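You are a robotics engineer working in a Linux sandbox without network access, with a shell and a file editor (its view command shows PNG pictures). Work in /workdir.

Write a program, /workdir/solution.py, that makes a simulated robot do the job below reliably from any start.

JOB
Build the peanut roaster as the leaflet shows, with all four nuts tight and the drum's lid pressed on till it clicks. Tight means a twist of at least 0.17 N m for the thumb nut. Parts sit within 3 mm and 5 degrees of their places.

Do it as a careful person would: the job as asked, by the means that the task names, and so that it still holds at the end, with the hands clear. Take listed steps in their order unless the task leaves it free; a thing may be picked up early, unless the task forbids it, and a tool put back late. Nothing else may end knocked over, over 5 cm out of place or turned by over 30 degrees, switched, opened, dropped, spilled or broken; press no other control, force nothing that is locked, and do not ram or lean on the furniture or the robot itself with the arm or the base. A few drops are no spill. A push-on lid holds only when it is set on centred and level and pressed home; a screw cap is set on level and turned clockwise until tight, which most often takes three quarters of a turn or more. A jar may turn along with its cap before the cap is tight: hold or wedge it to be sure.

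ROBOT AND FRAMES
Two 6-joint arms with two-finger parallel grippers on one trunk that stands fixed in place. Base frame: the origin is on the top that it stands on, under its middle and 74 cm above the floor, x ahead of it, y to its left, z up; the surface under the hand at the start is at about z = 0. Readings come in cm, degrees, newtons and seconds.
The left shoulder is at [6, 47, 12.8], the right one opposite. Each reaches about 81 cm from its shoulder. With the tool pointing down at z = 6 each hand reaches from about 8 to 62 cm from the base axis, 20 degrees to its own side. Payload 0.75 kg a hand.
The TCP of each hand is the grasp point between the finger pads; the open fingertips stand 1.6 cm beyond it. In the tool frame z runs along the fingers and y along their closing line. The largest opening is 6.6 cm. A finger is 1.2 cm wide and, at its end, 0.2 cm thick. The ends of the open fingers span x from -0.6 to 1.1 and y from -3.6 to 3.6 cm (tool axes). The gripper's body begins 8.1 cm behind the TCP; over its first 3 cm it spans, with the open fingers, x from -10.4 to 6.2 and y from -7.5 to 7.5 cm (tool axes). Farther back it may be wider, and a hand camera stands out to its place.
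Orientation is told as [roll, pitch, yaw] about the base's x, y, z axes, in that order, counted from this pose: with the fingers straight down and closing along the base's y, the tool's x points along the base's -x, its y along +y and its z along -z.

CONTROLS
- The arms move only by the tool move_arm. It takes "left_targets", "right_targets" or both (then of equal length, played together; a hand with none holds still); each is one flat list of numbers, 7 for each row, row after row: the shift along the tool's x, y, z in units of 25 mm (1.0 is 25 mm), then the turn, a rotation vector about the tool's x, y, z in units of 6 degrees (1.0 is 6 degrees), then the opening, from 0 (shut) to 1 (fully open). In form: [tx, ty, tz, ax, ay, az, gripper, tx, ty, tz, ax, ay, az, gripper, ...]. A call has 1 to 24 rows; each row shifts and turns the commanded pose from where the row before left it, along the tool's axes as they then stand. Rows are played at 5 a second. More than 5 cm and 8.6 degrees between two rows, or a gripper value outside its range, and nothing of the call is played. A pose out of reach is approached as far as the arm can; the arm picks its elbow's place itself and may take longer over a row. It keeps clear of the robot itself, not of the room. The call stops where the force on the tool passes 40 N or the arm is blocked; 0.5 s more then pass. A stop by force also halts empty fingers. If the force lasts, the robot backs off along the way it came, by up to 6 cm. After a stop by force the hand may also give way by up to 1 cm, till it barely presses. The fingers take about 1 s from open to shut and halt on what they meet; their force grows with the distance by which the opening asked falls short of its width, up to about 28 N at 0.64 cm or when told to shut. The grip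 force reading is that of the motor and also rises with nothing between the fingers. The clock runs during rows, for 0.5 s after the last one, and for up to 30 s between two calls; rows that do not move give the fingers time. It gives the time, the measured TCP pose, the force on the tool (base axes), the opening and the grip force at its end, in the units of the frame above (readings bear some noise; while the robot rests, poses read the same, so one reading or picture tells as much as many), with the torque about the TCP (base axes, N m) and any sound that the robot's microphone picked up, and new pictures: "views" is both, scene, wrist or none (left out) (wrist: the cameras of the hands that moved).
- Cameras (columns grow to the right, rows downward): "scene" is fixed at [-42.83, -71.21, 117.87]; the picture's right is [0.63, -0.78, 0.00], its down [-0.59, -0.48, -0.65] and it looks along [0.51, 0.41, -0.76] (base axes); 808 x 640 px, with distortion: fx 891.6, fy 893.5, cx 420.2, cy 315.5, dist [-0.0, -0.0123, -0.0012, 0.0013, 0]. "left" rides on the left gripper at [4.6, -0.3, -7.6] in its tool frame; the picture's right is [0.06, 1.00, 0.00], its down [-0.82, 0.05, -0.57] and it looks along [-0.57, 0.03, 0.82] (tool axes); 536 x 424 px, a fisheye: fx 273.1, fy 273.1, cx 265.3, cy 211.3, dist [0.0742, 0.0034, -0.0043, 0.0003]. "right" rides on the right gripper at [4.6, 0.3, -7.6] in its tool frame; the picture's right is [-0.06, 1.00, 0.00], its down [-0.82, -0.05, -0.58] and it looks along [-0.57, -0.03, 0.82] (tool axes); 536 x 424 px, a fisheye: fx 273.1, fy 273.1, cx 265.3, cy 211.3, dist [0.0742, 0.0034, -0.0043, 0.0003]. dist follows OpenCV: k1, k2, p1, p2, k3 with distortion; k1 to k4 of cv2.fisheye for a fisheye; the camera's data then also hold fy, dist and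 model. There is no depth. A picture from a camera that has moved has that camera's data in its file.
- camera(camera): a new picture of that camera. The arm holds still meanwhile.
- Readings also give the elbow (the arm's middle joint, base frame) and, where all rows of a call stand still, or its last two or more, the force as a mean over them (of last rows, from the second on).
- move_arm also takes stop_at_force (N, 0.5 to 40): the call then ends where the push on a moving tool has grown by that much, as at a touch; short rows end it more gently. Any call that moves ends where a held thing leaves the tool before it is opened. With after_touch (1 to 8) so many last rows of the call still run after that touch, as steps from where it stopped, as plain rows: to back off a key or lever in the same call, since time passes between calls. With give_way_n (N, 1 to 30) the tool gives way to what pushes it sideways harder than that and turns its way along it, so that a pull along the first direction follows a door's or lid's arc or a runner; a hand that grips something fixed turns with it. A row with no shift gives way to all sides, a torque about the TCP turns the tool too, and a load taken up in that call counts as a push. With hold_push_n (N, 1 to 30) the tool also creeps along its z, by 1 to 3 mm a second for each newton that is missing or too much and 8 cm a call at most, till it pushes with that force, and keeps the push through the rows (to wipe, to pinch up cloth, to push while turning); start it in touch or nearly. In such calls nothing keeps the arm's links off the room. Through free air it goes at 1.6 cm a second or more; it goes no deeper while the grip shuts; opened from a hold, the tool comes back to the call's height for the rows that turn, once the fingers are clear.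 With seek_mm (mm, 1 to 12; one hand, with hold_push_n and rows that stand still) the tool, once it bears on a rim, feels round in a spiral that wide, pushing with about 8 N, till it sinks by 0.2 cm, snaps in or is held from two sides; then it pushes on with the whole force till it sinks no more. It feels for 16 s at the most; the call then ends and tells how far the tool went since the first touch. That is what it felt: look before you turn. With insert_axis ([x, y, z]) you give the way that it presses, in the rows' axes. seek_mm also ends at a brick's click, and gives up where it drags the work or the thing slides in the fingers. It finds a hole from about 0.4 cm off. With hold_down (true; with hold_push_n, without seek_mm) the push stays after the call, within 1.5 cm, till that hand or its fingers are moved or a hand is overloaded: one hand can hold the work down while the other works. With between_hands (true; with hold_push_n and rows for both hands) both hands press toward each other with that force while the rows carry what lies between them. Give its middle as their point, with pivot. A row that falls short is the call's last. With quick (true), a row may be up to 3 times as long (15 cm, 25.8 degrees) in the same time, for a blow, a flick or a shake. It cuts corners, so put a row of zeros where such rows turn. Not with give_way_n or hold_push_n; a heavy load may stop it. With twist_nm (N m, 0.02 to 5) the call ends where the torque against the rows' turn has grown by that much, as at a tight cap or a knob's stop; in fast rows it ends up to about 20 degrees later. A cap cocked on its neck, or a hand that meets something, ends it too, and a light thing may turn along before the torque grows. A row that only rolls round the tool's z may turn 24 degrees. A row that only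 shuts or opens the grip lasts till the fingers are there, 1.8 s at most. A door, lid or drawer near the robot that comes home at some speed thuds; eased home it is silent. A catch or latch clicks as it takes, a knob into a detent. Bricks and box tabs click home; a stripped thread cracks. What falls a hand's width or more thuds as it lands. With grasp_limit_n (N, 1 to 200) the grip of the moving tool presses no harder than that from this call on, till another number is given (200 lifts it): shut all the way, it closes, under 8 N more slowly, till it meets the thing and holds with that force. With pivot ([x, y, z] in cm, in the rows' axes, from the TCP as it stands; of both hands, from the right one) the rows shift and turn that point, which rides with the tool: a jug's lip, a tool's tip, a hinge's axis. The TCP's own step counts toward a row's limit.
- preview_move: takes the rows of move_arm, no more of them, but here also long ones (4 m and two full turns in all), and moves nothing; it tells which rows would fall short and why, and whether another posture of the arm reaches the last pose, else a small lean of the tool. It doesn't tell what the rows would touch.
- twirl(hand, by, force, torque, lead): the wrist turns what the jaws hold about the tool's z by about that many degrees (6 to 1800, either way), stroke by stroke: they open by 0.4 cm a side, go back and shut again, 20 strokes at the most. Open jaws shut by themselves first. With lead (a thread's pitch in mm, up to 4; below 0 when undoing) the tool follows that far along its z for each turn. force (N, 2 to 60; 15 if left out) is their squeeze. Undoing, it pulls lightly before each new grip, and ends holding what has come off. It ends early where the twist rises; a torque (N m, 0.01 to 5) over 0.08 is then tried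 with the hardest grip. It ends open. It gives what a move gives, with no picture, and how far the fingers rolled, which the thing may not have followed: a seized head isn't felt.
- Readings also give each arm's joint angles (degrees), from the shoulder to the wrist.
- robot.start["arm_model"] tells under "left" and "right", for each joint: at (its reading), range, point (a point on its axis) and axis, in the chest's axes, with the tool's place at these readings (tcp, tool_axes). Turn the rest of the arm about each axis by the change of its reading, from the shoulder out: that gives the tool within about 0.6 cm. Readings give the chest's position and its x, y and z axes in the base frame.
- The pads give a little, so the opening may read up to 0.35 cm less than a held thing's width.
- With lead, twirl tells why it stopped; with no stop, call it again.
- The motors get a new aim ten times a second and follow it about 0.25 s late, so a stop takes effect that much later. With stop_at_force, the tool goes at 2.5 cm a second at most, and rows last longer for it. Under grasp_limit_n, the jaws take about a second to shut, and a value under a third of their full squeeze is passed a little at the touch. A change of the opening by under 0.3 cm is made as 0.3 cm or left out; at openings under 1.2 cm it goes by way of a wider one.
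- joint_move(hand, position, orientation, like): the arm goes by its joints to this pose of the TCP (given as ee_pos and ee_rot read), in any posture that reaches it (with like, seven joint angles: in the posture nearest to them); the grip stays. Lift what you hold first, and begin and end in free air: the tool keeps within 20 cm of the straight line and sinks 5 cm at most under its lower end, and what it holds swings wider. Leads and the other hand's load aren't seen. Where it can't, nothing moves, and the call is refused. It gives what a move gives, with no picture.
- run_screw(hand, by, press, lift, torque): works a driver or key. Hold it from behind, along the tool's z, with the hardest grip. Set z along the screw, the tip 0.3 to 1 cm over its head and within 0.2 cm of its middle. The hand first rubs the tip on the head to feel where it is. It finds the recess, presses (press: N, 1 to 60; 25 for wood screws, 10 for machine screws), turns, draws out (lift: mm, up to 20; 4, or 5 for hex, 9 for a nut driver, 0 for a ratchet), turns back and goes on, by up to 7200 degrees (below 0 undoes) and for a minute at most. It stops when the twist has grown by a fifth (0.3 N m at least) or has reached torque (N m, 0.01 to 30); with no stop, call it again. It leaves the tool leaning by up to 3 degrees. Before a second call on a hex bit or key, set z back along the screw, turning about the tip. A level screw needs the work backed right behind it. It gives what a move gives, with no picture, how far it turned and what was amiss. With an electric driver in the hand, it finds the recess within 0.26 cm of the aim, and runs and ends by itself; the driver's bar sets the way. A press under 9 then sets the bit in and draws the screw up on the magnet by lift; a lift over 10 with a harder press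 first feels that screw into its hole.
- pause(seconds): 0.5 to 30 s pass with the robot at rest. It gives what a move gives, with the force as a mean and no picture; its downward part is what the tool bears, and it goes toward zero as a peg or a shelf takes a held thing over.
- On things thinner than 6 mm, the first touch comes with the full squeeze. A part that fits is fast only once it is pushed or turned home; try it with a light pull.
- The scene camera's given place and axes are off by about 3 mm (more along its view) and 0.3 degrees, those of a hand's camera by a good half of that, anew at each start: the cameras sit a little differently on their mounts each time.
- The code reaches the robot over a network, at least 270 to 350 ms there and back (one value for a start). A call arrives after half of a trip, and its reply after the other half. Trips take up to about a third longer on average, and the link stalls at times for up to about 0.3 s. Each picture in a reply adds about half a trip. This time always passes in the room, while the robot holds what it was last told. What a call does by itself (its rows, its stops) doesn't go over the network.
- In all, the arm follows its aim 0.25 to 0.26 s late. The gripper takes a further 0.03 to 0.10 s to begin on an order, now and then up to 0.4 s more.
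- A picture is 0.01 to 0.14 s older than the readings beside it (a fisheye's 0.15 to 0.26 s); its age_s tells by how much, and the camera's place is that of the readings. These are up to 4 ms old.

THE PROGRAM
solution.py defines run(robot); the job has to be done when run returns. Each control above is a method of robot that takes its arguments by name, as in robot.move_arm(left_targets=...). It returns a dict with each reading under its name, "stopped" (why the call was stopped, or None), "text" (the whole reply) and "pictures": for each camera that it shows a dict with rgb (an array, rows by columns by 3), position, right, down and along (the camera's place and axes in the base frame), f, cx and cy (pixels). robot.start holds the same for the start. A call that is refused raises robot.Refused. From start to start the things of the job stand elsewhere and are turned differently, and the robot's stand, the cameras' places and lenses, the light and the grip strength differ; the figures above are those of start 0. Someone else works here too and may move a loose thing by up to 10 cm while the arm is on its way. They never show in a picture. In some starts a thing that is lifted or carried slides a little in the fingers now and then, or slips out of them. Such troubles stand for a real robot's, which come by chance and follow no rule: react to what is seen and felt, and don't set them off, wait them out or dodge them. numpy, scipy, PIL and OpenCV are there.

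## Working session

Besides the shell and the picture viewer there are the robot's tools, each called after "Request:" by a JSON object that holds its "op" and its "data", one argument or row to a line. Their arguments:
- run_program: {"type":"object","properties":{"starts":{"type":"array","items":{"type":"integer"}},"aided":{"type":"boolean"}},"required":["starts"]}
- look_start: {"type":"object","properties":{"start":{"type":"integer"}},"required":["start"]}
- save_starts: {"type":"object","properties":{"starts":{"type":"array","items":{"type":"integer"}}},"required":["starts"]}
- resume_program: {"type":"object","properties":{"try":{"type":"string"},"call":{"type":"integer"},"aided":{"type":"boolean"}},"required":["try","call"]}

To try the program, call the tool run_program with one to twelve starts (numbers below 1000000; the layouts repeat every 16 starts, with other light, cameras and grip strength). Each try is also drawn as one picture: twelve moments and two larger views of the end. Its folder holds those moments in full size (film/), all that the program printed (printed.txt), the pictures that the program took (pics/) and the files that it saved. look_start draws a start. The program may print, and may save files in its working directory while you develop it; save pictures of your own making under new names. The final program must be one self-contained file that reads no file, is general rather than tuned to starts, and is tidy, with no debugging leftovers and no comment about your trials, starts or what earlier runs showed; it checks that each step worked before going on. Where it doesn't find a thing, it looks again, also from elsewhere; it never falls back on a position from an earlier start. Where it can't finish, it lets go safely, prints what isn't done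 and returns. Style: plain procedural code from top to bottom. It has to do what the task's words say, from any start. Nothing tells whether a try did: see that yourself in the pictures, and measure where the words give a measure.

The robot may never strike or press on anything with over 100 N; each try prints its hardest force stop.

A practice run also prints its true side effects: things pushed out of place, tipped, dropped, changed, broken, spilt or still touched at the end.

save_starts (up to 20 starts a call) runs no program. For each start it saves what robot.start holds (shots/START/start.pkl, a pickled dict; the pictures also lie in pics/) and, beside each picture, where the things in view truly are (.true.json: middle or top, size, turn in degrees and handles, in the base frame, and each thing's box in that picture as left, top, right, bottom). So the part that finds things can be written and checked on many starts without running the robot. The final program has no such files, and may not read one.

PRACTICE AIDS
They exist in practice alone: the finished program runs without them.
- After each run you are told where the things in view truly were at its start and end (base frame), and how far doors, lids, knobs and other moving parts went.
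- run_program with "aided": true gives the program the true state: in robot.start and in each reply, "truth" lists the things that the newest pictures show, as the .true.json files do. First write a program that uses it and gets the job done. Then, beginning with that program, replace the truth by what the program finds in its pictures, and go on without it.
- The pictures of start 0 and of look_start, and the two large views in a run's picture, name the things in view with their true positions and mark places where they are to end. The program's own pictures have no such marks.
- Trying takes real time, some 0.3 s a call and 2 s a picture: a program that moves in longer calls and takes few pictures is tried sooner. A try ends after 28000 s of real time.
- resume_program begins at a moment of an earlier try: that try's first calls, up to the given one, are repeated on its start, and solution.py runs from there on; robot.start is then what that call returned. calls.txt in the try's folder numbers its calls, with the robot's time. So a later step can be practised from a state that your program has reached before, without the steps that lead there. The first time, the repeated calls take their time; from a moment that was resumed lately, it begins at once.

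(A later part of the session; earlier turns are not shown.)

```bash
cd /workdir && cat src/j_fit.py src/d_see.py src/z_run.py
```

```text
# ---------------------------------------------------------------- feeling parts into their seats
# The big joints stick by several millimetres. So the shoulder alone bears down while the wrist alone searches.

BEAR = 0.45
SHOULDER = np.array([0, 1.0, 0, 0, 0, 0])
HALF_SPANS = {"bar": 4.25, "long": 8.35, "short": 5.35, "bridge": POST_Y}


def offset(hand, target):
    """How the held part lies from the target, by the arm's readings."""
    carried_along()
    return miss_from(target, ARMS[hand]["held"]["part"]["pose"])


def tool_for(hand, frame):
    return frame @ inv(ARMS[hand]["held"]["grip"])


def joint_effects(hand, target, grip):
    """How a degree of each joint shifts and turns what is held in this grip, in the target's axes."""
    nudged = read_joints(hand) + np.vstack([np.zeros(6), 0.1 * np.eye(6)])
    steps = [miss_from(target, true_tool(ARMS[hand]["errors"], hand, q) @ grip) for q in nudged]
    return 10 * (np.array(steps[1:]) - steps[0]).T


def take_up_slack(hand):
    """Note how far each joint's aim has to lead for it to turn one way or the other; the shoulder has just been lowered."""
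    arm, q = ARMS[hand], read_joints(hand)
    arm["usual lead"] = np.array([0.1 * way - droop(hand, q, way * np.ones(6)) for way in (-1, 1)])
    arm["lead"] = arm["usual lead"].copy()
    arm["lead"][1, 1] = np.clip(arm["aim"][1] - q[1] + 0.05, arm["lead"][1, 1] - 0.8, arm["lead"][1, 1] + 0.8)


def slide(hand, target, spot, height):
    """Bear down toward this height over the target, and slide the part to the spot: along, across and turned."""
    arm, q, now = ARMS[hand], read_joints(hand), offset(hand, target)
    effects, turn = joint_effects(hand, target, arm["held"]["grip"]), np.zeros(6)
    if spot is not None:
        turn[3:] = np.clip(np.linalg.solve(effects[[0, 1, 5], 3:], spot - now[[0, 1, 5]]), -3, 3)
    way = np.sign(turn) * (np.abs(turn) > 0.04)
    sides = (way > 0).astype(int), np.arange(6)
    aim = np.where(way != 0, q + turn + arm["lead"][sides], arm["aim"])
    aim[1] = q[1] + arm["lead"][1, 1] + (height - now[2] - effects[2] @ turn) / effects[2, 1]
    drive({hand: [aim]}, 0.13 if spot is not None else 0.2)
    check_grip(hand)
    after = read_joints(hand)
    lead = arm["aim"] - after + 0.15 * way * ((after - q) * way < 0.04)
    usual = arm["usual lead"][sides]
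    arm["lead"][sides] = np.where(way != 0, np.clip(lead, usual - 1.2, usual + 1.2), arm["lead"][sides])
    note("  slide", spot, height, "->", offset(hand, target), "F", force_now(hand), "aim-q", arm["aim"] - after, "dq", after - q, tru(hand))
    return offset(hand, target)[2]


def touch_down(hand, target, entry):
    """Lower the part till it bears on the rim of its seat or sinks in; gives its height."""
    take_up_slack(hand)
    height = slide(hand, target, None, entry - BEAR)
    for _ in range(4):
        if height < entry + 0.12 or height > entry + 0.8 and force_now(hand)[2] > 18:
            break
        ARMS[hand]["lead"][1, 1] += 0.15
        before, height = height, slide(hand, target, None, entry - BEAR)
        if before - 0.04 < height < entry + 0.4:
            ARMS[hand]["lead"][1, 1] -= 0.15
            break
    return height


def has_sunk(hand, target, top):
    """Whether the part has sunk from this height on the rim; a short part has to show it by going on."""
    kind, height = ARMS[hand]["held"]["part"]["kind"], offset(hand, target)[2]
    enough = max(ENTRY[kind] - 0.38, 0.14)
    return height < enough or height < top - 0.17 and (kind in HALF_SPANS or slide(hand, target, None, height - 0.65) < enough)


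def search(hand, target, top):
    """Sweep the part to and fro on the rim, which it meets at the height top; tells whether it sank."""
    side, harder = 1 if offset(hand, target)[1] > 0 else -1, 0.06 if ARMS[hand]["held"]["part"]["kind"] in PANELS else 0.1
    for number, along in enumerate((0, 0.1, -0.1, 0.03, 0.2, -0.2)):
        for across in (0.25 * side, -0.25 * side):
            slide(hand, target, np.array([along, across, 0]), top - BEAR - harder * number)
            if norm(offset(hand, target)[:2]) > 1.0:
                return False
            if has_sunk(hand, target, top):
                return True
        side = -side
    return False


def work_onto_stud(hand, seat, watched):
    """Nudge a nut that bears on its stud till the tip is in its hole, looking each time; gives the target, or None."""
    for number in range(8):
        target = observe(hand, seat, watched)
        miss = offset(hand, target)
        if norm(miss[:2]) < 0.2 and miss[2] < ENTRY["nut"] - 0.2:
            return target
        if norm(miss[:2]) > 0.5:
            break
        spot = np.r_[-0.05 * unit(miss[:2]), miss[5]] if norm(miss[:2]) > 0.08 or number % 2 else None
        slide(hand, target, spot, ENTRY["nut"] - BEAR - 0.07 * number)
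    return None


def ends_of(hand, target):
    """Where the two lower ends of a held long part lie from the target."""
    part = ARMS[hand]["held"]["part"]
    half = HALF_SPANS[part["kind"]]
    return apply(inv(target) @ part["pose"], [[half, 0, 0], [-half, 0, 0]])


def swing_in(hand, target, depths, number):
    """With one end in its seat, push toward it and swing the other over its own; sweep a part that lies level."""
    low = np.sign(depths[0] - depths[1]) * (np.ptp(depths) > 0.25 and depths.max() > 0.15)
    half, height = HALF_SPANS[ARMS[hand]["held"]["part"]["kind"]], offset(hand, target)[2]
    along, bear = (0.17 * low, 0.3) if low else ((0, 0.12, -0.12)[number % 3], 0.55)
    for across in np.array([1, -1, 1]) * (0.13 if low else 0.18):
        slide(hand, target, np.array([along, across, -low * np.degrees(across / half)]), height - bear - 0.12 * number)


def ease_tilt(hand, target, depths):
    """Raise the end of a panel that has sunk so deep that the other cannot enter."""
    kind, low = ARMS[hand]["held"]["part"]["kind"], np.sign(depths[0] - depths[1])
    frame = target @ shift(0.1 * low, 0, ENTRY[kind] - 0.25) @ spin(y=low * np.degrees(0.35 / HALF_SPANS[kind]))
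    move(hand, [joints_to(hand, tool_for(hand, frame))], 0.3)
    check_grip(hand)
    note("  eased", offset(hand, target), tru(hand))


def work_ends_in(hand, seat, watched):
    """Work a long part that has begun to sink till both its ends are in, looking each time; gives the target, or None."""
    kind = ARMS[hand]["held"]["part"]["kind"]
    for number in range(7):
        target = observe(hand, seat, watched)
        ends = ends_of(hand, target)
        depths, astray = ENTRY[kind] - ends[:, 2], np.abs(offset(hand, target)[:2]).max()
        note("ENDS", ENTRY[kind] - depths)
        if np.any((depths > 0.3) & (np.abs(ends[:, 1]) > 0.6)):
            break
        if depths.min() > (0.45 if kind in PANELS else 0.2) and astray < 0.4:
            return target
        if astray > (0.45 if depths.max() > 0.6 else 0.9) or number == 6:
            break
        if np.ptp(depths) > 1.05 and depths.min() < 0.25 and kind in PANELS:
            ease_tilt(hand, target, depths)
        swing_in(hand, target, depths, number)
    return None


def push_home(hand, target):
    """Take a part that has entered down to its seat; tells whether it got there, or a panel so near that it slides in by itself."""
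    kind, height = ARMS[hand]["held"]["part"]["kind"], offset(hand, target)[2]
    if kind in PANELS:
        move(hand, [joints_to(hand, tool_for(hand, shift(z=height - 0.3) @ target))], 0.3)
    for _ in range(7):
        goal = max(height - 1.6, -0.4)
        move(hand, line(hand, tool_now(hand), tool_for(hand, shift(z=goal) @ target)), 0.5)
        check_grip(hand)
        before, height = height, offset(hand, target)[2]
        note("  home", offset(hand, target), force_now(hand), tru(hand))
        if kind in PANELS and np.abs(ends_of(hand, target)[:, 1]).max() > 0.5:
            return False
        if height < 0.15 or height > before - 0.15:
            break
    return height < (1.5 if kind in PANELS else 0.45 if kind == "nut" else 0.25)


def approach(hand, plan, seat):
    """Bring the held part over its seat, with the other hand watching; gives its target and whether it is watched."""
    part, target = ARMS[hand]["held"]["part"], plan["target"]
    kind = part["kind"]
    clear = ENTRY[kind] + (3.0 if kind in PANELS else 1.4)
    hover = joints_to(hand, tool_for(hand, shift(z=clear) @ target))
    above = lifted(hand, hover, 2.5)
    make_way(hand, [hover, above])
    ways = [hover, above, lifted(hand, hover, 7), joints_to(hand, tool_for(hand, target))]
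    watched = post_watcher(hand, part, shift(z=ENTRY[kind] + HOVER) @ target, ways)
    post, grip = read_joints(other_hand(hand)), ARMS[hand]["held"]["grip"]
    travel(hand, above)
    if not watched or np.abs(read_joints(other_hand(hand)) - post).max() > 3:
        watched = post_watcher(hand, part, shift(z=ENTRY[kind] + HOVER) @ target, ways)
    for attempt in range(3):
        move(hand, [lifted(hand, hover, 1.5), hover], 1.0)
        check_grip(hand)
        learn_lag(hand, 0.6)
        note("q", read_joints(hand))
        target = observe(hand, seat, watched, attempt == 0)
        check_slide(hand, grip)
        hover = joints_to(hand, tool_for(hand, shift(z=clear) @ target))
        miss = offset(hand, target)
        if norm(miss[:2]) < 0.6 and norm(miss[3:]) < 3:
            break
    return target, watched


def feel_in(hand, seat, target, watched):
    """Work the held part from above its seat into it; gives the target, or None where it did not go in."""
    kind = ARMS[hand]["held"]["part"]["kind"]
    entry, start = ENTRY[kind], target @ shift(y=0.5) if kind in PANELS else target
    low = line(hand, tool_now(hand), tool_for(hand, shift(z=entry + 0.6) @ start))[-1]
    move(hand, [lifted(hand, low, 3.4 if kind in PANELS else 2.0), low - SHOULDER, low], 0.6)
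    note("  near", offset(hand, target), ARMS[hand]["aim"] - read_joints(hand))
    top = touch_down(hand, target, entry)
    if top > entry + 0.4:
        return None
    if kind == "nut":
        return work_onto_stud(hand, seat, watched)
    if not has_sunk(hand, target, entry - 0.05) and not search(hand, target, top):
        return None
    return work_ends_in(hand, seat, watched) if kind in HALF_SPANS else target


# ---------------------------------------------------------------- fitting shapes to pictures
# A view holds a picture, its lens, the camera's pose and the shapes of the robot in front of it.

BORDER = 100
WHITE = np.float32(60000)


def make_view(picture):
    tone = np.sqrt(picture["rgb"].astype(np.float32) / 255 + 0.02)
    return {"lens": picture, "tone": (WHITE * cv2.GaussianBlur(tone, (0, 0), 0.6)).astype(np.uint16)}


def pixels_of(view, points):
    return project(view["lens"], apply(inv(view["camera"]), points))


def in_picture(view, pixels, border=4):
    height, width = view["tone"].shape[:2]
    return np.all((pixels > border) & (pixels < [width - 1 - border, height - 1 - border]), axis=-1)


def unhidden(view, points, blockers, margin=0.04):
    """Which points neither the robot nor the blockers, pairs of shape and pose, hide."""
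    free = np.ones(len(points), bool)
    for (shape, frame), grow in [(item, 0.08) for item in view["robot"]] + [(item, margin) for item in blockers]:
        local, eye = apply(inv(frame), points), apply(inv(frame), view["camera"][:3, 3])
        rays = local - eye
        nearest = eye + rays * np.clip(rays @ (shape["middle"] - eye) / np.sum(rays * rays, axis=1), 0, 1)[:, None]
        near = np.nonzero(free & (norm(nearest - shape["middle"], axis=1) < shape["radius"] + grow))[0]
        if len(near):
            free[near] = ~hidden_by(shape, local[near], eye, grow)
    return free


def visible_edges(view, shape, frame, blockers=(), most=3000):
    """The numbers of the shape's edge samples that show in the view, thinned to about so many at most."""
    eye = apply(inv(frame), view["camera"][:3, 3])
    sight = eye - shape["points"]
    one, two = np.sum(shape["one"] * sight, axis=1) > 0, np.sum(shape["two"] * sight, axis=1) > 0
    seen = np.nonzero(np.where(shape["smooth"], one != two, one | two))[0]
    seen = seen[in_picture(view, pixels_of(view, apply(frame, shape["points"][seen])))]
    seen = seen[::max(1, len(seen) // most)]
    seen = seen[unhidden(view, apply(frame, shape["points"][seen]), blockers)]
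    return seen[~hidden_by(shape, shape["points"][seen], eye, -0.012)]


def edge_lines(view, shape, frame, seen):
    """Pixels, normals and lengths in the picture of edge samples."""
    pixels = pixels_of(view, apply(frame, shape["points"][seen]))
    course = (pixels_of(view, apply(frame, shape["points"][seen] + 0.01 * shape["along"][seen])) - pixels) / 0.01
    return pixels, unit(course)[:, ::-1] * [-1, 1], norm(course, axis=1) * shape["length"][seen]


def match_edges(view, pixels, normals, spread):
    """How far along each normal the likeliest edge of the picture lies, and how sure that is."""
    steps = np.arange(-np.ceil(2.5 * spread) - 1, np.ceil(2.5 * spread) + 1.1, 0.5)
    profile = 0
    for aside in (-1, 0, 1):
        where = (pixels + aside * normals[:, ::-1] * [-1, 1])[:, None] + steps[None, :, None] * normals[:, None]
        profile = profile + cv2.remap(view["tone"], where.astype(np.float32), None, cv2.INTER_CUBIC, borderMode=cv2.BORDER_REPLICATE) / 3
    slope = norm(profile[:, 2:] - profile[:, :-2], axis=2) / WHITE
    before, here, after = slope[:, :-2], slope[:, 1:-1], slope[:, 2:]
    peak = (here > before) & (here >= after) & (here > 0.01)
    offsets = steps[2:-2] + 0.25 * peak * (before - after) / np.minimum(before - 2 * here + after, -1e-9)
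    merit = peak * here ** 1.5 / (here ** 1.5 + 0.05 ** 1.5) * np.exp(-0.5 * (offsets / spread) ** 2)
    best = np.arange(len(pixels)), merit.argmax(axis=1)
    return offsets[best], merit[best]


def fit_shape(views, shape, frame, doubt, blockers=(), spreads=(4, 3, 2, 1.5, 1, 1), prior=None, axes=np.eye(3)):
    """Move the shape till its edges lie on those of the views.

    doubt says how far it may be from the prior pose, in cm and degrees along and about the axes.
    Gives the pose, how well its edges were found, the length of edge in view and the information on the pose.
    """
    prior = frame if prior is None else prior
    axes = np.kron(np.eye(2), axes.T @ prior[:3, :3])
    firmness = axes.T @ np.diag(1 / np.array(doubt, float) ** 2) @ axes
    nudges = [step_pose(row) for row in np.diag([0.001] * 3 + [0.01] * 3)]
    for turn, spread in enumerate(spreads):
        slopes, misses, merits, lengths = [np.zeros((0, 6))], [[]], [[]], [[]]
        if turn % 2 == 0:
            shown = [visible_edges(view, shape, frame, blockers) for view in views]
        for view, seen in zip(views, shown):
            if len(seen):
                pixels, normals, length = edge_lines(view, shape, frame, seen)
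                offsets, merit = match_edges(view, pixels, normals, spread)
                moved = pixels_of(view, np.array([apply(frame @ nudge, shape["points"][seen]) for nudge in nudges]))
                slopes.append(np.sum((moved - pixels) * normals, axis=2).T / ([0.001] * 3 + [0.01] * 3))
                misses.append(offsets), merits.append(merit), lengths.append(np.minimum(length, 6))
        slopes, misses, merits, lengths = (np.concatenate(rows) for rows in (slopes, misses, merits, lengths))
        step, off = np.zeros(6), pose_step(inv(prior) @ frame)
        for _ in range(5):
            weights = merits * lengths / (1 + (2 * (misses - slopes @ step) / spread) ** 2) / (4 * spread)
            information = (slopes.T * weights) @ slopes
            step = np.linalg.solve(information + firmness, (slopes.T * weights) @ misses - firmness @ off)
        frame = frame @ step_pose(step)
    return {"pose": frame, "score": merits @ lengths / (lengths.sum() + 20), "length": lengths.sum(), "information": information}


def silhouette(view, shape, frame):
    """The shape's outline filled in, as a mask of the view."""
    mask = np.zeros(view["tone"].shape[:2], np.uint8)
    pixels = np.round(pixels_of(view, apply(frame, shape["corners"])) * 8).clip(-3e4, 3e4).astype(np.int32)
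    for solid in np.split(pixels, shape["splits"]):
        cv2.fillConvexPoly(mask, cv2.convexHull(solid), 1, shift=3)
    return mask


def grown(mask, pixels):
    return cv2.dilate(mask, np.ones((2 * pixels + 1, 2 * pixels + 1), np.uint8))


def edge_maps(view):
    """For eight directions, how much of an edge across that direction each pixel shows, with a blank border."""
    if "maps" not in view:
        tone = cv2.GaussianBlur(view["tone"] / WHITE, (0, 0), 0.8)
        dx, dy = cv2.Sobel(tone, -1, 1, 0) / 4, cv2.Sobel(tone, -1, 0, 1) / 4
        slopes = [norm(np.float32(np.cos(angle)) * dx + np.float32(np.sin(angle)) * dy, axis=2) for angle in np.arange(8) * np.pi / 8]
        view["maps"] = np.zeros((8, *np.add(dx.shape[:2], 2 * BORDER)), np.uint8)
        for way in range(8):
            edge = np.maximum(slopes[way] - 1.5 * slopes[way - 4], 0)
            view["maps"][way, BORDER:-BORDER, BORDER:-BORDER] = cv2.GaussianBlur(255 * edge / (edge + 0.04), (0, 0), 1.2)
    return view["maps"]


def slide_merits(view, shape, frame, reach, colour=None, blockers=()):
    """How well the shape fits when slid across the picture by up to reach pixels, and how much of it shows.

    colour is a map of the picture, from -1 where it has not the shape's colour to 1 where it has.
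    """
    seen = visible_edges(view, shape, frame, blockers, most=200)
    if len(seen) < 5:
        return np.zeros((2 * reach + 1, 2 * reach + 1), np.float32), 1e-6
    pixels, normals, lengths = edge_lines(view, shape, frame, seen)
    ways = np.round(np.arctan2(normals[:, 1], normals[:, 0]) / np.pi * 8).astype(int) % 8
    x, y = np.round(pixels).astype(int).T + BORDER - reach
    windows = np.lib.stride_tricks.sliding_window_view(edge_maps(view), (2 * reach + 1, 2 * reach + 1), axis=(1, 2))
    merits = np.einsum("i,ijk", (lengths / lengths.sum() / 255).astype(np.float32), windows[ways, y, x])
    if colour is not None:
        inside = silhouette(view, shape, frame)
        left, top, width, height = np.add(cv2.boundingRect(inside), [BORDER - 4, BORDER - 4, 8, 8])
        inside = np.pad(inside, BORDER)[top:top + height, left:left + width]
        ring = grown(inside, 4) - grown(inside, 1)
        stencil = (inside / max(inside.sum(), 1) - 0.5 * ring / max(ring.sum(), 1)).astype(np.float32)
        centre = left + width / 2 - 0.5 - BORDER, top + height / 2 - 0.5 - BORDER
        around = cv2.getRectSubPix(colour, (width + 2 * reach, height + 2 * reach), centre)
        merits += 0.1 * cv2.matchTemplate(around, stencil, cv2.TM_CCORR)
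    return merits, lengths.mean() * len(seen)


def slide_shape(view, shape, frame, reach, colour=None):
    """Slide the shape across one picture to where it fits best; gives the merit and the pose."""
    merits, _ = slide_merits(view, shape, frame, reach, colour)
    down, right = np.unravel_index(merits.argmax(), merits.shape)
    start, end = rays_of(view["lens"], pixels_of(view, apply(frame, shape["middle"])) + [[0, 0], [right - reach, down - reach]])
    swing = view["camera"] @ spin(*np.degrees(np.cross(start, end))) @ inv(view["camera"])
    return merits.max(), swing @ frame


def slide_jointly(views, maps, shape, frame, reach, rises, blockers=()):
    """Shift the shape by up to reach cm along the table, and by one of the rises, to where it fits all views best."""
    steps = np.arange(-reach, reach + 0.01, max(0.12, reach / 40))
    shifts = np.stack(np.meshgrid(steps, steps, rises, indexing="ij"), axis=-1).reshape(len(steps), -1, 3)
    total, weights = 0, 0
    for view, colour in zip(views, maps):
        centre, *nudged = pixels_of(view, apply(frame, shape["middle"]) + np.vstack([np.zeros(3), np.eye(3) * 0.1]))
        slides = shifts @ ((nudged - centre) * 10)
        span = int(min(np.abs(slides).max() + 1, BORDER))
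        merits, length = slide_merits(view, shape, frame, span, colour, blockers)
        total = total + length ** 0.5 * cv2.remap(merits, (slides + span).astype(np.float32), None, cv2.INTER_LINEAR)
        weights += length ** 0.5
    return total.max() / weights, shift(*shifts[np.unravel_index(total.argmax(), total.shape)]) @ frame


def run(robot):
    connect(robot)
    steps = seats_in_order()
    try:
        survey()
        clear_round_base()
        while steps:
            mount(*steps[0])
            steps.pop(0)
    except Trouble as trouble:
        print("Stopped because %s. Not done: %s." % (trouble, ", ".join(kind for kind, _ in steps)))
    clear_hands()
```

```bash
cd /workdir && cat src/b_models.py && cat dev/replay.py && cat /tmp/a4.py && grep -n "FLIPS" src/*.py && sed -n 1,110p src/g_find.py
```

```text
# ---------------------------------------------------------------- the parts
# Each part's frame has its origin under the middle, x along its length and z up.
# The drum's origin is on its axis, with the crank toward +x and the neck up.

POST_X, POST_Y = 8.8, 5.8
RACK_SLOTS = (("long", 6, 12.1), ("long", 6, 8.3), ("short", 7, 4.5), ("short", 7, 0.7))


def base_shape():
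    x, y = POST_X, POST_Y
    post = [box(x - 0.88, x + 0.88, y + 0.2, y + 0.88, 1, 6.2), box(x + 0.2, x + 0.88, y - 0.88, y + 0.88, 1, 6.2),
            box(x - 0.88, x - 0.2, y - 0.88, y - 0.2, 1, 6.2), box(x - 0.4, x + 0.88, y - 0.4, y + 0.88, 1, 6.2),
            lathe([(0.3, 6.2), (0.3, 8.0), (0.2, 8.2)], centre=(x, y), sides=24)]
    ribs = mirrored([box(-4.47, 4.47, 4.52, 4.82, 1, 1.3)], [1]) + mirrored([box(7.37, 7.67, -2.47, 2.47, 1, 1.3)], [0])
    return make_shape([rounded_slab(10.5, 7.5, 1.0, 0.35)] + mirrored(post, [0, 1]) + ribs)


def pan_shape():
    cuts = [-7.25] + [x + side * 0.48 for x in (-4.8, -1.6, 1.6, 4.8) for side in (-1, 1)] + [7.25]
    wall = [box(-7.25, 7.25, 4.11, 4.4, 0.38, 1.38)]
    wall += [box(a, b, 4.11, 4.4, 1.38, 2) for a, b in zip(cuts[::2], cuts[1::2])]
    end = box(6.96, 7.25, -4.11, 4.11, 0.38, 2)
    return make_shape([box(-7.25, 7.25, -4.4, 4.4, 0, 0.38)] + mirrored(wall, [1]) + mirrored([end], [0]))


def bar_shape():
    return make_shape([box(-5, 5, -0.4, 0.4, 0.42, 2), box(-3.9, 3.9, -0.4, 0.4, 0, 0.42)], spacing=0.2)


def panel_shape(half, holes):
    rims = [(circle(0.35, side * 0.15, 1, (2.0 * i - holes + 1, 2.55), 12), np.array([0.0, side, 0.0]))
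            for side in (-1, 1) for i in range(holes)]
    return make_shape([box(-half, half, -0.15, 0.15, 0, 5.1)], rims, 0.2)


def bridge_shape():
    prong = extrude([(1.16, 3.77), (2.07, 3.77), (2.07, 6), (1.16, 6)], -0.68, 0.68, 1)
    rims = [(circle(0.355, z, 2, (x, 0), 16), UP * way) for x in (-POST_Y, POST_Y) for z, way in ((0, -1), (0.75, 1))]
    solids = [box(-6.8, 6.8, -1, 1, 0, 0.75), box(-2.07, 2.07, -0.68, 0.68, 0.75, 3.77)] + mirrored([prong], [0])
    return make_shape(solids, rims, 0.2)


def bearing_shape():
    def prong(width, lo, hi):
        return extrude([(0.555, 0), (width, 0), (width, 2.8), (0.905, 2.8), (0.555, 1.97)], lo, hi, 1)

    prongs = mirrored([prong(1.1, -0.78, 0.78)] + mirrored([prong(1.6, 0.78, 1.1)], [1]), [0])
    return make_shape([box(-0.555, 0.555, -1.1, 1.1, 0, 0.78)] + prongs, spacing=0.12)


def nut_shape():
    rims = [(circle(0.35, 1.5, sides=20), UP), (circle(0.35, 0, sides=20), -UP)]
    return make_shape([lathe([(1.14, 0.45), (1.14, 1.5)], sides=48), lathe([(0.7, 0), (0.7, 0.45)])], rims, 0.12)


def lid_shape():
    knob = lathe([(0.7, 1.07), (0.7, 2.4), (0.55, 2.6)], sides=24)
    return make_shape([lathe([(2.31, 0), (2.31, 1.07)], sides=64), knob], spacing=0.15)


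def drum_shape():
    ends = mirrored([lathe([(4.3, 6.13), (4.3, 6.47)], 0, sides=48), lathe([(0.91, 6.47), (0.91, 7.38)], 0, sides=24)], [0])
    handle = lathe([(0.83, 11.6), (0.83, 16.2), (0.58, 16.63), (0.23, 16.8)], 0, (0, -5.41), 24)
    solids = [lathe([(4.21, -6.13), (4.21, 6.13)], 0, sides=48), lathe([(0.4, -10.6), (0.4, 11.05)], 0, sides=24),
              lathe([(2.03, 3), (2.03, 5.9)], sides=48), box(11.05, 11.6, -0.77, 0.77, -6.3, 0.67), handle]
    return make_shape(solids + ends, [(circle(1.81, 5.9, sides=48), UP)])


def cradle_board_shape():
    pegs = [lathe([(0.28, 1), (0.28, 1.9)], centre=(-11.1, 12.15 - 5.62 * i), sides=8) for i in range(4)]
    forks = [box(x0, x1, y - 0.5, y + 0.5, 1, top) for y in (-5.5, 11.45)
             for x0, x1, top in ((9.0, 9.9, 8.6), (9.9, 11.1, 7.4), (11.1, 12.0, 8.6))]
    return make_shape([box(-15, 15, -15, 15, 0, 1)] + pegs + forks, spacing=0.4)


def rack_board_shape():
    jaws = [(x, 11.2 - 3.8 * i, 0.45, 1.6) for x in (-12.1, -6.5) for i in range(4)]
    jaws += [(x + end * {"long": 6.1, "short": 3.3}[kind], y, 0.2, 2.2) for kind, x, y in RACK_SLOTS for end in (-1, 1)]
    blocks = [box(x - 0.5, x + 0.5, y + side * gap, y + side * (gap + 0.5), 1, top) for x, y, gap, top in jaws for side in (-1, 1)]
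    return make_shape([box(-15, 15, -13.45, 13.45, 0, 1)] + blocks, spacing=0.4)


SHAPES = {"base": base_shape(), "pan": pan_shape(), "bar": bar_shape(), "long": panel_shape(8.35, 7),
          "short": panel_shape(5.35, 4), "bridge": bridge_shape(), "bearing": bearing_shape(),
          "nut": nut_shape(), "lid": lid_shape(), "drum": drum_shape(),
          "cradle": cradle_board_shape(), "rack": rack_board_shape(),
          "leaflet": make_shape([extrude([(0, 0.1), (14.2, 26.2), (14.4, 26.1), (0.2, 0)], -21, 21, 1)], spacing=1)}


# ---------------------------------------------------------------- the gripper and the room

FINGER = [np.array([[x, y, 1.5 - back] for back in (0, 5.6) for x in (0.89 + 0.186 * back, -0.11 - 0.369 * back)
                    for y in (0.104 * back - 0.02, 0.14 + 0.464 * back)]),
          extrude([(-2.2, -4.1), (1.9, -4.1), (2.6, -6), (-2.45, -5.9), (-2.3, -8.1), (2.3, -8.1)], 0.4, 2.9, 1),
          lathe([(0.85, 0.4), (0.85, 2.6)], 1, (2.25, -5.5), 8)]
FINGERS = {side: make_shape([solid * [1, side, 1] for solid in FINGER]) for side in (-1, 1)}
OPEN_BLADES = make_shape(mirrored([FINGER[0] + [0, 3.3, 0]], [1]), spacing=0.12)
OPEN_TIPS = with_edges(OPEN_BLADES, OPEN_BLADES["points"][:, 2] > -3)
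PALM = make_shape([box(-2.6, 2.6, -7.5, 7.5, -11.2, -8.1), box(-10.4, -2.6, -2.4, 2.4, -13.5, -8.1),
                   box(2.6, 6.2, -1.6, 1.6, -10.5, -6.8), box(-3.2, 3.2, -3.5, 3.5, -23, -11.2)], spacing=1)
UPPER_LINK = make_shape([box(-8, -3.5, -3.2, 3.2, 10, 32), box(-3.5, 2.5, -4.5, 4.5, 27, 33)], spacing=2)
FORE_LINK = make_shape([box(-2.5, 2.5, -4, 4, 0, 30)], spacing=2)
ARM_FOOT = make_shape([lathe([(10.8, 0), (10.8, 1.2)], sides=12), lathe([(7.6, 1.2), (7.6, 8)], sides=12),
                       lathe([(6, 8), (6, 16)], sides=12)], spacing=1)
TABLE = make_shape([box(-30, 90, -90, 90, -20, 0)], spacing=200)
WALL = make_shape([box(15, 90, 0, 20, 0, 90)], spacing=200)
BACK_WALL = make_shape([box(73, 90, -90, 90, 0, 90)], spacing=200)
POLE = make_shape([lathe([(6, 0), (6, 70)], sides=8)], spacing=2)
"""load a run's views and a dump; all src loaded"""
import glob,pickle,os,sys
for _f in sorted(glob.glob('/workdir/src/[a-y]_*.py')): exec(open(_f).read())
exec(open('/workdir/dev/state.py').read())
_t=open('/workdir/dev/load.py').read().split('\n',2)[2];exec(_t)
np.set_printoptions(suppress=True,linewidth=220,precision=2)
VERB=[1]
def note(*w):
    if VERB[0]: print(*[("%.2f"%x) if isinstance(x,float) else x for x in w])
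class Run:
    def __init__(s,name):
        s.d=f'/workdir/runs/{name}';s.L=pickle.load(open(s.d+'/log.pkl','rb'));s.files={}
        fs={c:sorted(glob.glob(f'{s.d}/pics/*_{c}.png'),key=lambda f:int(os.path.basename(f).split('_')[0])) for c in ('left','right','scene')}
        first=s.L['start']
        if not fs['left']:
            first=pickle.load(open('/workdir/shots/%d/start.pkl'%(int(name.split('start')[1])%16),'rb'));fs={c:['']*9999 for c in fs}
        elif 'left' in first['pictures'] and first['time']<0.2:
            for c,p in first['pictures'].items(): p['rgb']=cv2.imread(fs[c].pop(0))[:,:,::-1].copy()
        else:
            first=pickle.load(open('/workdir/shots/%s/start.pkl'%name.split('start')[1],'rb'))
            for c in fs:
                k=sum(c in (r.get('pictures') or {}) for _,_,r in s.L['calls']);fs[c]=fs[c][len(fs[c])-k:]
        last=s.L['start'];s.replies={0:last}
        for i,(nm,kw,r) in enumerate(s.L['calls']):
            if 'time' in r: last=r
            s.replies[i+1]=last
            for c,p in (r.get('pictures') or {}).items(): s.files[i+1]=(c,p,fs[c].pop(0),r)
        connect(Fake(first));DEVLOG['calls']=s.L['calls']
    def dump(s,n):
        w,arms,hues,r=pickle.load(open(f'{s.d}/dump_{n}.pkl','rb'))
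        WORLD.update(w);TABLE_HUES.update(hues)
        for h in HANDS: ARMS[h].update(arms[h])
        ROBOT['reply']=s.replies[n]
    def at(s,n): ROBOT['reply']=s.replies[n]
    def view(s,n):
        c,p,f,r=s.files[n];p=dict(p,rgb=cv2.imread(f)[:,:,::-1].copy());s.at(n)
        return dict(view_from(None if c=='scene' else c,p),n=n,truth=r.get('truth'))
    def truth(s,n,word):
        for k in range(n,0,-1):
            t=[t for t in s.L['calls'][k-1][2].get('truth') or [] if word in t['name']]
            if t: return t
DEVLOG={'calls':[]}
def save(name,ims,cols=None):
    cols=cols or len(ims);ims=list(ims)+[np.zeros_like(ims[0])]*(-len(ims)%cols)
    cv2.imwrite(f'/workdir/viz/{name}.png',np.vstack([np.hstack(ims[i:i+cols]) for i in range(0,len(ims),cols)])[:,:,::-1])
def from_checkpoint(R,n):
    R.at(n);w,arms,hues,lens,tag=pickle.load(open(state_key(),'rb'));WORLD.update(w);TABLE_HUES.update(hues)
    for h in HANDS: ARMS[h].update(arms[h])
exec(open('/workdir/dev/replay.py').read())
import re
_n=note
def note(*w):
    if w[0]=='RESULT': _n(*w)
for name in ('025_start16','025_start17','025_start19','025_start22','025_start26','025_start29','025_start30'):
    R=Run(name);txt=open(R.d+'/notes.txt').read();print(name)
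    for m in re.finditer(r"\[(\d+) \d+s\] RESULT (long|short).*\n(?=(?:.*\n)*?\[(\d+) \d+s\] CHECKPOINT)",txt):
        n,kind,c=int(m[1]),m[2],int(m[3]);from_checkpoint(R,c)
        k=len(mounted())-2;seat=seats_in_order()[k][1]
        part=min([t for t in mounted() if t['kind']==kind],key=lambda t:norm(t['seat'][:3,3]-seat[:3,3]));part.pop('seat')
        ns=[n-1,n] if n-1 in R.files else [x for x in range(n-7,n+1) if x in R.files]
        print(n,sits_right(part,seat,[R.view(x) for x in ns]),end=' ')
src/g_find.py:27:FLIPS = {kind: turned_about((0, 0, height), spin(x=180)) for kind, height in (("bar", 1.0), ("nut", 0.975), ("lid", 0.535))}
src/g_find.py:28:FLIPS["drum"] = spin(z=180)
src/g_find.py:196:    alike = [FLIPS[kind]] if kind in FLIPS else []
src/g_find.py:198:        alike = [flip @ spin(x=roll) for flip in (np.eye(4), FLIPS[kind]) for roll in range(-120, 121, 10)]
src/i_act.py:554:    if doubtful and part["kind"] in FLIPS and not (part["kind"] == "lid" and held["final"]):
src/i_act.py:555:        others.append(fit_from([fit["pose"] @ FLIPS[part["kind"]]], fit["pose"] @ FLIPS[part["kind"]]))


# ---------------------------------------------------------------- finding things by colour and outline

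COLOURS = {"base": "dark", "bar": "dark", "pan": "steel", "drum": "steel", "long": "blue", "short": "blue", "bridge": "red",
           "bearing": "brass", "nut": "brass", "lid": "brass", "cradle": "wood", "rack": "wood", "leaflet": "paper"}
# Limits of the logarithms of red over green, blue over green and green, counted from those of the table.
HUES = {"dark": (0.035, 0.24, -0.16, 0.14, -9, -0.36), "steel": (0.04, 0.17, -0.12, 0.1, -0.65, 9),
        "blue": (-9, 0.03, 0.12, 9, -9, 9), "red": (0.5, 9, -0.3, 9, -9, 9), "brass": (0.1, 9, -9, -0.54, -9, 9),
        "wood": (0.17, 0.45, -0.52, -0.14, -9, 9), "paper": (0.04, 0.2, -0.15, 0.1, 0.05, 9),
        "table": (-0.1, 0.04, -0.08, 0.06, -0.9, 9)}
FIXTURES, ROUND, PANELS = ("base", "cradle", "rack", "leaflet"), ("nut", "lid"), ("long", "short")
RESTS = {"bar": [np.eye(4), spin(x=90), spin(x=-90), spin(x=180)], "pan": [np.eye(4)],
         "long": [np.eye(4), spin(x=90), spin(x=-90)], "short": [np.eye(4), spin(x=90), spin(x=-90)],
         "bridge": [np.eye(4), spin(x=86), spin(x=-86)], "lid": [np.eye(4), spin(x=135)],
         "bearing": [np.eye(4), spin(x=180)] + [spin(x=turn) for turn in (-90, 90)] + [spin(y=turn) for turn in (-90, 90)],
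         "nut": [spin(x=turn) for turn in range(-135, 181, 45)],
         "drum": [spin(x=roll) for roll in (0, -25, 25, -55, 55)]}
LEANS = {"bar": [spin(x=turn) for turn in (-135, -45, 45, 135)],
         "pan": [spin(x=turn) for turn in (-25, 25, 180)] + [spin(y=-15), spin(y=15)],
         "long": [spin(x=turn) for turn in (-70, -45, -20, 20, 45, 70)],
         "short": [spin(x=turn) for turn in (-70, -45, -20, 20, 45, 70)],
         "bridge": [spin(x=turn) for turn in (-115, -55, -25, 25, 55, 115, 180)], "lid": [spin(x=turn) for turn in (30, 60, 90, 180)],
         "bearing": [spin(*turn * axis) for turn in (-135, -45, 45, 135) for axis in np.eye(3)[:2]], "nut": [],
         "drum": [spin(x=roll) for roll in (-150, -120, -85, 85, 120, 150, 180)]}
# The turns after which a part looks much the same.
FLIPS = {kind: turned_about((0, 0, height), spin(x=180)) for kind, height in (("bar", 1.0), ("nut", 0.975), ("lid", 0.535))}
FLIPS["drum"] = spin(z=180)
COUNTS = {"drum": 1, "pan": 1, "long": 2, "short": 2, "bridge": 2, "lid": 1, "bearing": 2, "nut": 4, "bar": 4}
FLOOR = np.stack(np.meshgrid(np.arange(0, 72, 0.5), np.arange(-68, 68, 0.5), 0.0, indexing="ij"), axis=-1)[:, :, 0]
FOUND, SURE = 0.58, 0.78
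TABLE_HUES = {}


def hue_of(view):
    levels = np.log(cv2.GaussianBlur(view["lens"]["rgb"].astype(np.float32), (0, 0), 0.8) + 8)
    return cv2.transform(levels, np.float32([[1, -1, 0], [0, -1, 1], [0, 1, 0]]))


def learn_table_colour(views):
    """Note how one camera shows the table, which fills most of its views."""
    points, samples = FLOOR[20::4, 20:-20:4].reshape(-1, 3), []
    for view in views:
        pixels = pixels_of(view, points)
        x, y = pixels[in_picture(view, pixels, 20) & unhidden(view, points, ())].astype(int).T
        samples.append(hue_of(view)[y, x])
    samples = np.vstack(samples)
    greenish = samples[samples[:, 0] < np.percentile(samples[:, 0], 45)]
    alike = np.abs(samples - np.median(greenish, axis=0))[:, :2].max(axis=1) < 0.04
    TABLE_HUES[views[0]["hand"]] = np.median(samples[alike], axis=0)


def colour_map(view, colour):
    """From 0 to 1, how well each pixel has this colour."""
    if colour not in view.setdefault("colours", {}):
        hue, limits = hue_of(view) - TABLE_HUES[view["hand"]], np.float32(HUES[colour])
        margin = np.minimum(hue - limits[::2], limits[1::2] - hue) / np.float32([0.04, 0.05, 0.25])
        view["colours"][colour] = (255 * np.clip(0.5 + margin.min(axis=2), 0, 1)).astype(np.uint8)
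    return view["colours"][colour] / np.float32(255)


def evidence(view, colour, known):
    """1 where the view shows this colour, -1 where it shows another, 0 where it shows the robot or a known thing."""
    covered = view.setdefault("covered", {})
    if "robot" not in covered:
        robot = view["robot"] + [(ARM_FOOT, shift(*SHOULDERS[hand][:2])) for hand in HANDS]
        covered["robot"] = np.any([grown(silhouette(view, *item), 3) for item in robot], axis=0)
    blind, pans = covered["robot"].copy(), [thing["pose"] for thing in known if thing["kind"] == "pan" and "seat" in thing]
    for thing in known:
        key = thing["pose"].tobytes()
        if COLOURS[thing["kind"]] != "wood":
            if key not in covered:
                outline = grown(silhouette(view, SHAPES[thing["kind"]], thing["pose"]), 2) > 0
                for frame in pans if thing["kind"] == "base" else ():
                    outline &= silhouette(view, SHAPES["pan"], frame) == 0
                outline &= (colour_map(view, COLOURS[thing["kind"]]) > 0.2) | (thing["kind"] in ("leaflet", "drum"))
                covered[key] = np.packbits(outline)
            blind |= np.unpackbits(covered[key], count=blind.size).reshape(blind.shape) > 0
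    return (2 * colour_map(view, colour) - 1) * ~blind


def agreement(views, maps, height):
    """For each place over the floor plan, how far the views agree that it has the colour."""
    sums, weights = 0, 0.7
    for view, colour in zip(views, maps):
        pixels = pixels_of(view, FLOOR + [0, 0, height]).astype(np.float32)
        votes = cv2.remap(colour, pixels, None, cv2.INTER_LINEAR) * in_picture(view, pixels, 12)
        sums, weights = sums + votes, weights + np.abs(votes)
    return sums / weights


def find_table_edge(views):
    """How far to the left the table goes."""
    table = agreement(views, [evidence(view, "table", []) for view in views], 0)[30:-10].mean(axis=0)
    return FLOOR[0, np.argmax(np.cumsum(np.where(FLOOR[0, :, 1] < 50, 1, table))), 1]


def spots(views, maps, known, heights, size, count):
    """The places on the table where a patch of about this size has the colour, the best first."""
    usable = (FLOOR[..., 1] < WORLD["edge"]) & (np.min([norm(FLOOR - SHOULDERS[hand], axis=2) for hand in HANDS], axis=0) < 70)
    usable &= norm(FLOOR, axis=2) > 7
    for leaflet in (thing for thing in known if thing["kind"] == "leaflet"):
        x, y, _ = np.moveaxis(apply(inv(leaflet["pose"]), FLOOR), 2, 0)
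        usable &= (x < -0.5) | (np.abs(y) > 21.5)
    layers = [np.maximum(agreement(views, maps, height), 0) * usable for height in heights]
    layers = [cv2.GaussianBlur(layer, (0, 0), size) - 0.7 * cv2.GaussianBlur(layer, (0, 0), 2.5 * size) for layer in layers]
    best, level, found = np.max(layers, axis=0), np.argmax(layers, axis=0), []
    while len(found) < count and best.max() > 0.03:
        at = np.unravel_index(best.argmax(), best.shape)
        found.append(FLOOR[at] + [0, 0, heights[level[at]]])
```

```bash
cd /workdir && grep -v "^ *[0-9]* *\(slide\|cam\|base\)" runs/029_start59/notes.txt | grep -n -i "drum" | cut -c1-200 | head -40
```

```text
118:[104 188s] PICK drum left [58.38 36.    4.35] 7.58 final w 4.06
119:[106 191s] look drum merit 0.93 0.59 moved [ 0.1  -0.16  0.    1.28 -0.27  0.27]
120:[109 196s] look drum merit 0.84 0.55 moved [ 0.01  0.12  0.01 -0.68  0.05 -0.17]
121:[109 196s] reach drum [-0.04 -0.03 -0.12 -0.13  0.29  0.27] [ 1.1 -0.7  2.2]
122:[110 199s] shut drum 3.94 33.10
127:[118 218s] held drum 0.41 3311 grip change [ -0.2   -0.04  -0.05  -0.44 -19.4   -1.06] [0.41 0.35 0.5 ]
129:[118 218s] TROUBLE the drum has slid in the fingers
134:[125 240s] held drum 0.33 3500 grip change [  0.53  -0.03   0.19  -0.85 -29.17  -0.47] [0.36 0.31 0.38]
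136:[125 240s] TROUBLE the drum has slid in the fingers
141:[129 247s] held drum 0.41 3621 grip change [-0.44  0.15 -0.04  0.54  0.78 -0.7 ] [0.34 0.34 0.46]
150:[135 258s] held drum 0.40 3131 grip change [0.05 0.1  0.05 0.03 0.28 0.2 ] []
155:[139 263s] RESULT drum 0.54 2477 [-0.05  0.02  0.06 -0.3  -0.43  0.85]
156:[139 263s] DRUM 8.39 [9, -6.4]
157:[142 274s] look drum merit 0.94 0.66 moved [-0.06 -0.06 -0.07  0.55  0.2  -0.09]
158:[145 279s] look drum merit 0.88 0.62 moved [-0.02 -0.03  0.03 -0.6  -0.16  0.18]
159:[145 279s] reach drum [ 0.05  0.1  -0.06  0.01 -0.6   0.22] [-0.5  1.3  3. ]
160:[146 282s] shut drum 3.94 33.10
164:[151 288s] RESULT drum 0.67 1277 [-0.15  0.01 -0.05 -0.82 -0.36  0.41]
165:[151 288s] DRUM -1.52 [1, -6.3]
166:[152 291s] CHECKPOINT ('done', 'drum')
```

```bash
cd /workdir && ls runs/029_start59/film | tail -5; ls runs/029_start59/pics | awk -F_ '{print $2}' | sort | uniq -c; sed -n 110,279p src/g_find.py
```

```text
07_199s.png
08_255s.png
09_316s.png
10_389s.png
11_477s.png
     35 left.json
     35 left.png
     42 right.json
     42 right.png
      1 scene.json
      1 scene.png
        found.append(FLOOR[at] + [0, 0, heights[level[at]]])
        best[norm(FLOOR - FLOOR[at], axis=2) < 1 + min(1.5 * size, 2.5)] = 0
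    return found


def best_views(views, place, radius, count):
    """The numbers of the views that show most of a ball round the place."""
    points = place + radius * 0.7 * box(-1, 1, -1, 1, 0, 0.3)
    worth = [np.mean(in_picture(view, pixels_of(view, points), 10) & unhidden(view, points, ())) ** 2
             * view["lens"]["f"] * (view["camera"][2, 3] - place[2]) / np.sum((view["camera"][:3, 3] - place) ** 2) for view in views]
    return [i for i in np.argsort(worth)[::-1][:count] if worth[i] > 0.5]


def colour_fit(views, maps, shape, frame):
    """How far the colour fills the shape's outline and stops there."""
    sums = np.zeros((2, 2))
    for view, colour in zip(views, maps):
        inside = silhouette(view, shape, frame)
        for row, mask in enumerate((inside, grown(inside, 4) - grown(inside, 1))):
            votes = colour[mask > 0]
            sums[row] += votes.sum(), np.abs(votes).sum() + 0.15 * len(votes) + 1
    return sums[0, 0] / sums[0, 1] - 0.5 * sums[1, 0] / sums[1, 1]


def resting(kind, turn, place, ground):
    """The pose of a thing turned so, with its middle over the place and its lowest point (the drum: its axis) at this height."""
    corners = np.zeros((1, 3)) if kind == "drum" else apply(turn, SHAPES[kind]["corners"])
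    x, y, _ = (corners.min(axis=0) + corners.max(axis=0)) / 2
    return shift(place[0] - x, place[1] - y, ground - corners[:, 2].min()) @ turn


def blockers_near(things, place, reach):
    return [(SHAPES[thing["kind"]], thing["pose"]) for thing in things
            if norm(apply(thing["pose"], SHAPES[thing["kind"]]["middle"]) - place) < reach + SHAPES[thing["kind"]]["radius"]]


def squared(kind, frame):
    """The same pose, with a round part turned about its own axis till its x axis lies level."""
    if kind not in ROUND or abs(frame[2, 2]) > 0.995:
        return frame
    level = unit(np.cross(UP, frame[:3, 2]))
    return pose(frame[:3, 3], np.c_[level, np.cross(frame[:3, 2], level), frame[:3, 2]])


def judge(kind, frame, views, maps, known, spreads=(3, 2, 2, 1.5, 1, 1)):
    """Fit a thing of this kind from a pose near its own, and tell how convincing that is."""
    shape = SHAPES[kind]
    doubt = [1, 1, 0.03, 0.1, 0.1, 5] if kind in FIXTURES else [1, 1, 1, 12, 12, 12]
    fit = fit_shape(views, shape, frame, doubt, blockers_near(known, frame[:3, 3], shape["radius"] + 8), spreads)
    fit["pose"] = squared(kind, fit["pose"])
    sunk = max(0.0, -0.3 - apply(fit["pose"], shape["corners"])[:, 2].min())
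    oddness = 0.2 * sunk + 0.04 * (fit["pose"][2, 2] < -0.4)
    return dict(fit, kind=kind, merit=fit["score"] + 0.3 * colour_fit(views, maps, shape, fit["pose"]) - oddness)


def climb(views, maps, shape, frame):
    """Turn and slide the shape step by step as long as it fits the views better."""
    rises = (-0.6, -0.3, 0, 0.3, 0.6)
    best = slide_jointly(views, maps, shape, frame, 1.0, rises)
    for angle in (16, 8, 4):
        for _ in range(4):
            middle = apply(best[1], shape["middle"])
            turned = [turned_about(middle, spin(*(way * axis))) @ best[1] for axis in best[1][:3, :3].T for way in (-angle, angle)]
            better = max((slide_jointly(views, maps, shape, start, 1.0, rises) for start in turned), key=lambda found: found[0])
            if better[0] <= best[0]:
                break
            best = better
    return best


def search_near(kind, place, views, maps, known, turns, grounds, thorough=False):
    """The likeliest pose of a thing of this kind near the place."""
    shape = SHAPES[kind]
    chosen = best_views(views, place, min(shape["radius"], 8), 10 if kind == "drum" else 6)
    if not chosen:
        return {"merit": -1.0}
    views, maps, rises = [views[i] for i in chosen], [maps[i] for i in chosen], np.array(grounds) - grounds[0]
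    rough = [slide_jointly(views[:4], maps, shape, resting(kind, turn, place, grounds[0]), 1 + min(0.45 * shape["radius"], 4), rises)
             for turn in turns]
    fine, twist = [], min(20 / shape["radius"], 5)
    for frame in best_poses(rough, 6):
        turned = [turned_about(apply(frame, shape["middle"]), spin(z=yaw)) @ frame for yaw in (-twist, 0, twist)]
        fine.append(max((slide_jointly(views, maps, shape, start, 1.3, (-0.5, 0, 0.5)) for start in turned), key=lambda found: found[0]))
    starts = best_poses(fine, 4 if thorough else 3)
    starts += [climb(views[:4], maps, shape, frame)[1] for frame in starts if thorough]
    best = max((judge(kind, frame, views, maps, known) for frame in starts), key=lambda fit: fit["merit"])
    alike = [FLIPS[kind]] if kind in FLIPS else []
    if kind == "drum" and best["merit"] > 0.4:
        alike = [flip @ spin(x=roll) for flip in (np.eye(4), FLIPS[kind]) for roll in range(-120, 121, 10)]
    return max([best] + [judge(kind, best["pose"] @ turn, views, maps, known) for turn in alike], key=lambda fit: fit["merit"])


def turns_of(kind, thorough):
    """The ways in which a part may lie."""
    step = 30 if kind in ROUND else 15 if kind == "bearing" else 10
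    return [spin(z=yaw) @ rest for rest in RESTS[kind] + LEANS[kind] * thorough for yaw in range(0, 360 if kind == "lid" else 180, step)
            if yaw == 0 or kind not in ROUND or abs(rest[2, 2]) < 0.99]


def find_part(kind, views, known, thorough, tried):
    """The likeliest part of a kind that is none of the known things, or None.

    It is looked for on the table and the boards, and if thorough also leaning or lying on other things.
    """
    maps = [evidence(view, COLOURS[kind], known) for view in views]
    heights = np.arange(0.5, 13, 1.0) if thorough else (5, 8) if kind == "drum" else (0.5, 2.5, 4.5) if kind in PANELS else (0.8, 1.7, 2.6)
    size = 1.3 if kind == "bar" else 0.6 * SHAPES[kind]["radius"] ** 0.8
    best = {"merit": FOUND - 0.08 * (kind == "drum")}
    for place in spots(views, maps, known, heights, size, 4 if thorough else 10):
        key = (*place, thorough)
        if key not in tried:
            grounds = (4.3, 5.3, 6.5, 7.8) if kind == "drum" else (0, 0.5, 1)
            if thorough:
                grounds = max(place[2] - 3.5, 4.3) + np.arange(5) if kind == "drum" else max(place[2] - 2.5, 0) + np.arange(0, 2.6, 0.5)
            tried[key] = search_near(kind, place, views, maps, known, turns_of(kind, thorough), grounds, thorough)
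        if tried[key]["merit"] > best["merit"] and is_apart(tried[key], known):
            best = tried[key]
        if is_sure(best, kind):
            break
    return best if "pose" in best else None


def is_sure(fit, kind):
    return fit["merit"] > SURE - 0.15 * (kind == "drum")


def is_apart(thing, others):
    """Whether the thing does not lie deep in one of the others."""
    shape = SHAPES[thing["kind"]]
    for other in others:
        points = apply(inv(other["pose"]) @ thing["pose"], shape["skin"])
        margin = 0.15 if COLOURS[other["kind"]] == COLOURS[thing["kind"]] else -0.1
        if np.mean(depth_outside(SHAPES[other["kind"]], points) < margin) > 0.4:
            return False
    return True


def find_board(kind, side, views, known):
    """The wooden board on this side."""
    maps = [evidence(view, "wood", known) for view in views]
    wood = ((agreement(views, maps, 1) > -0.3) * (side * FLOOR[..., 1] > 0)).astype(np.float32)
    offsets, guesses = FLOOR[:101, :101] - FLOOR[50, 50], []
    for yaw in range(-45, 45):
        beyond = (np.abs(apply(spin(z=-yaw), offsets)) - SHAPES[kind]["corners"].max(axis=0))[..., :2].max(axis=2)
        stencil = (np.clip(-2 * beyond, -1, 1) * (np.abs(beyond) < 3)).astype(np.float32)
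        merits = cv2.filter2D(wood, -1, stencil, borderType=cv2.BORDER_CONSTANT)
        guesses.append((merits.max(), pose(FLOOR[np.unravel_index(merits.argmax(), merits.shape)]) @ spin(z=yaw)))
    frame = max(guesses, key=lambda guess: guess[0])[1]
    chosen = best_views(views, frame[:3, 3], 10, 8)
    views, maps = [views[i] for i in chosen], [maps[i] for i in chosen]
    return judge(kind, slide_jointly(views, maps, SHAPES[kind], frame, 0.6, [0])[1], views, maps, known)


def find_leaflet(views, known):
    maps = [evidence(view, "paper", known) for view in views]
    return search_near("leaflet", np.array([60.0, 1, 12]), views, maps, known, [spin(z=yaw) for yaw in range(-20, 21, 4)], [0])


def find_racked_panels(rack, views, known):
    """The panels that stand in the rack's slots."""
    panels = [{"kind": kind, "pose": rack["pose"] @ shift(x, y, 1)} for kind, x, y in RACK_SLOTS]
    for _ in range(2):
        for number, panel in enumerate(panels):
            others = known + panels[:number] + panels[number + 1:]
            near = [views[i] for i in best_views(views, panel["pose"][:3, 3] + 3 * UP, 6, 6)]
            maps = [evidence(view, "blue", others) for view in near]
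            blockers = blockers_near(others, panel["pose"][:3, 3], 12)
            frame = slide_jointly(near, maps, SHAPES[panel["kind"]], panel["pose"], 0.6, [0], blockers)[1]
            panels[number] = judge(panel["kind"], frame, near, maps, others)
    return [panel for panel in panels if panel["merit"] > FOUND - 0.08]
```

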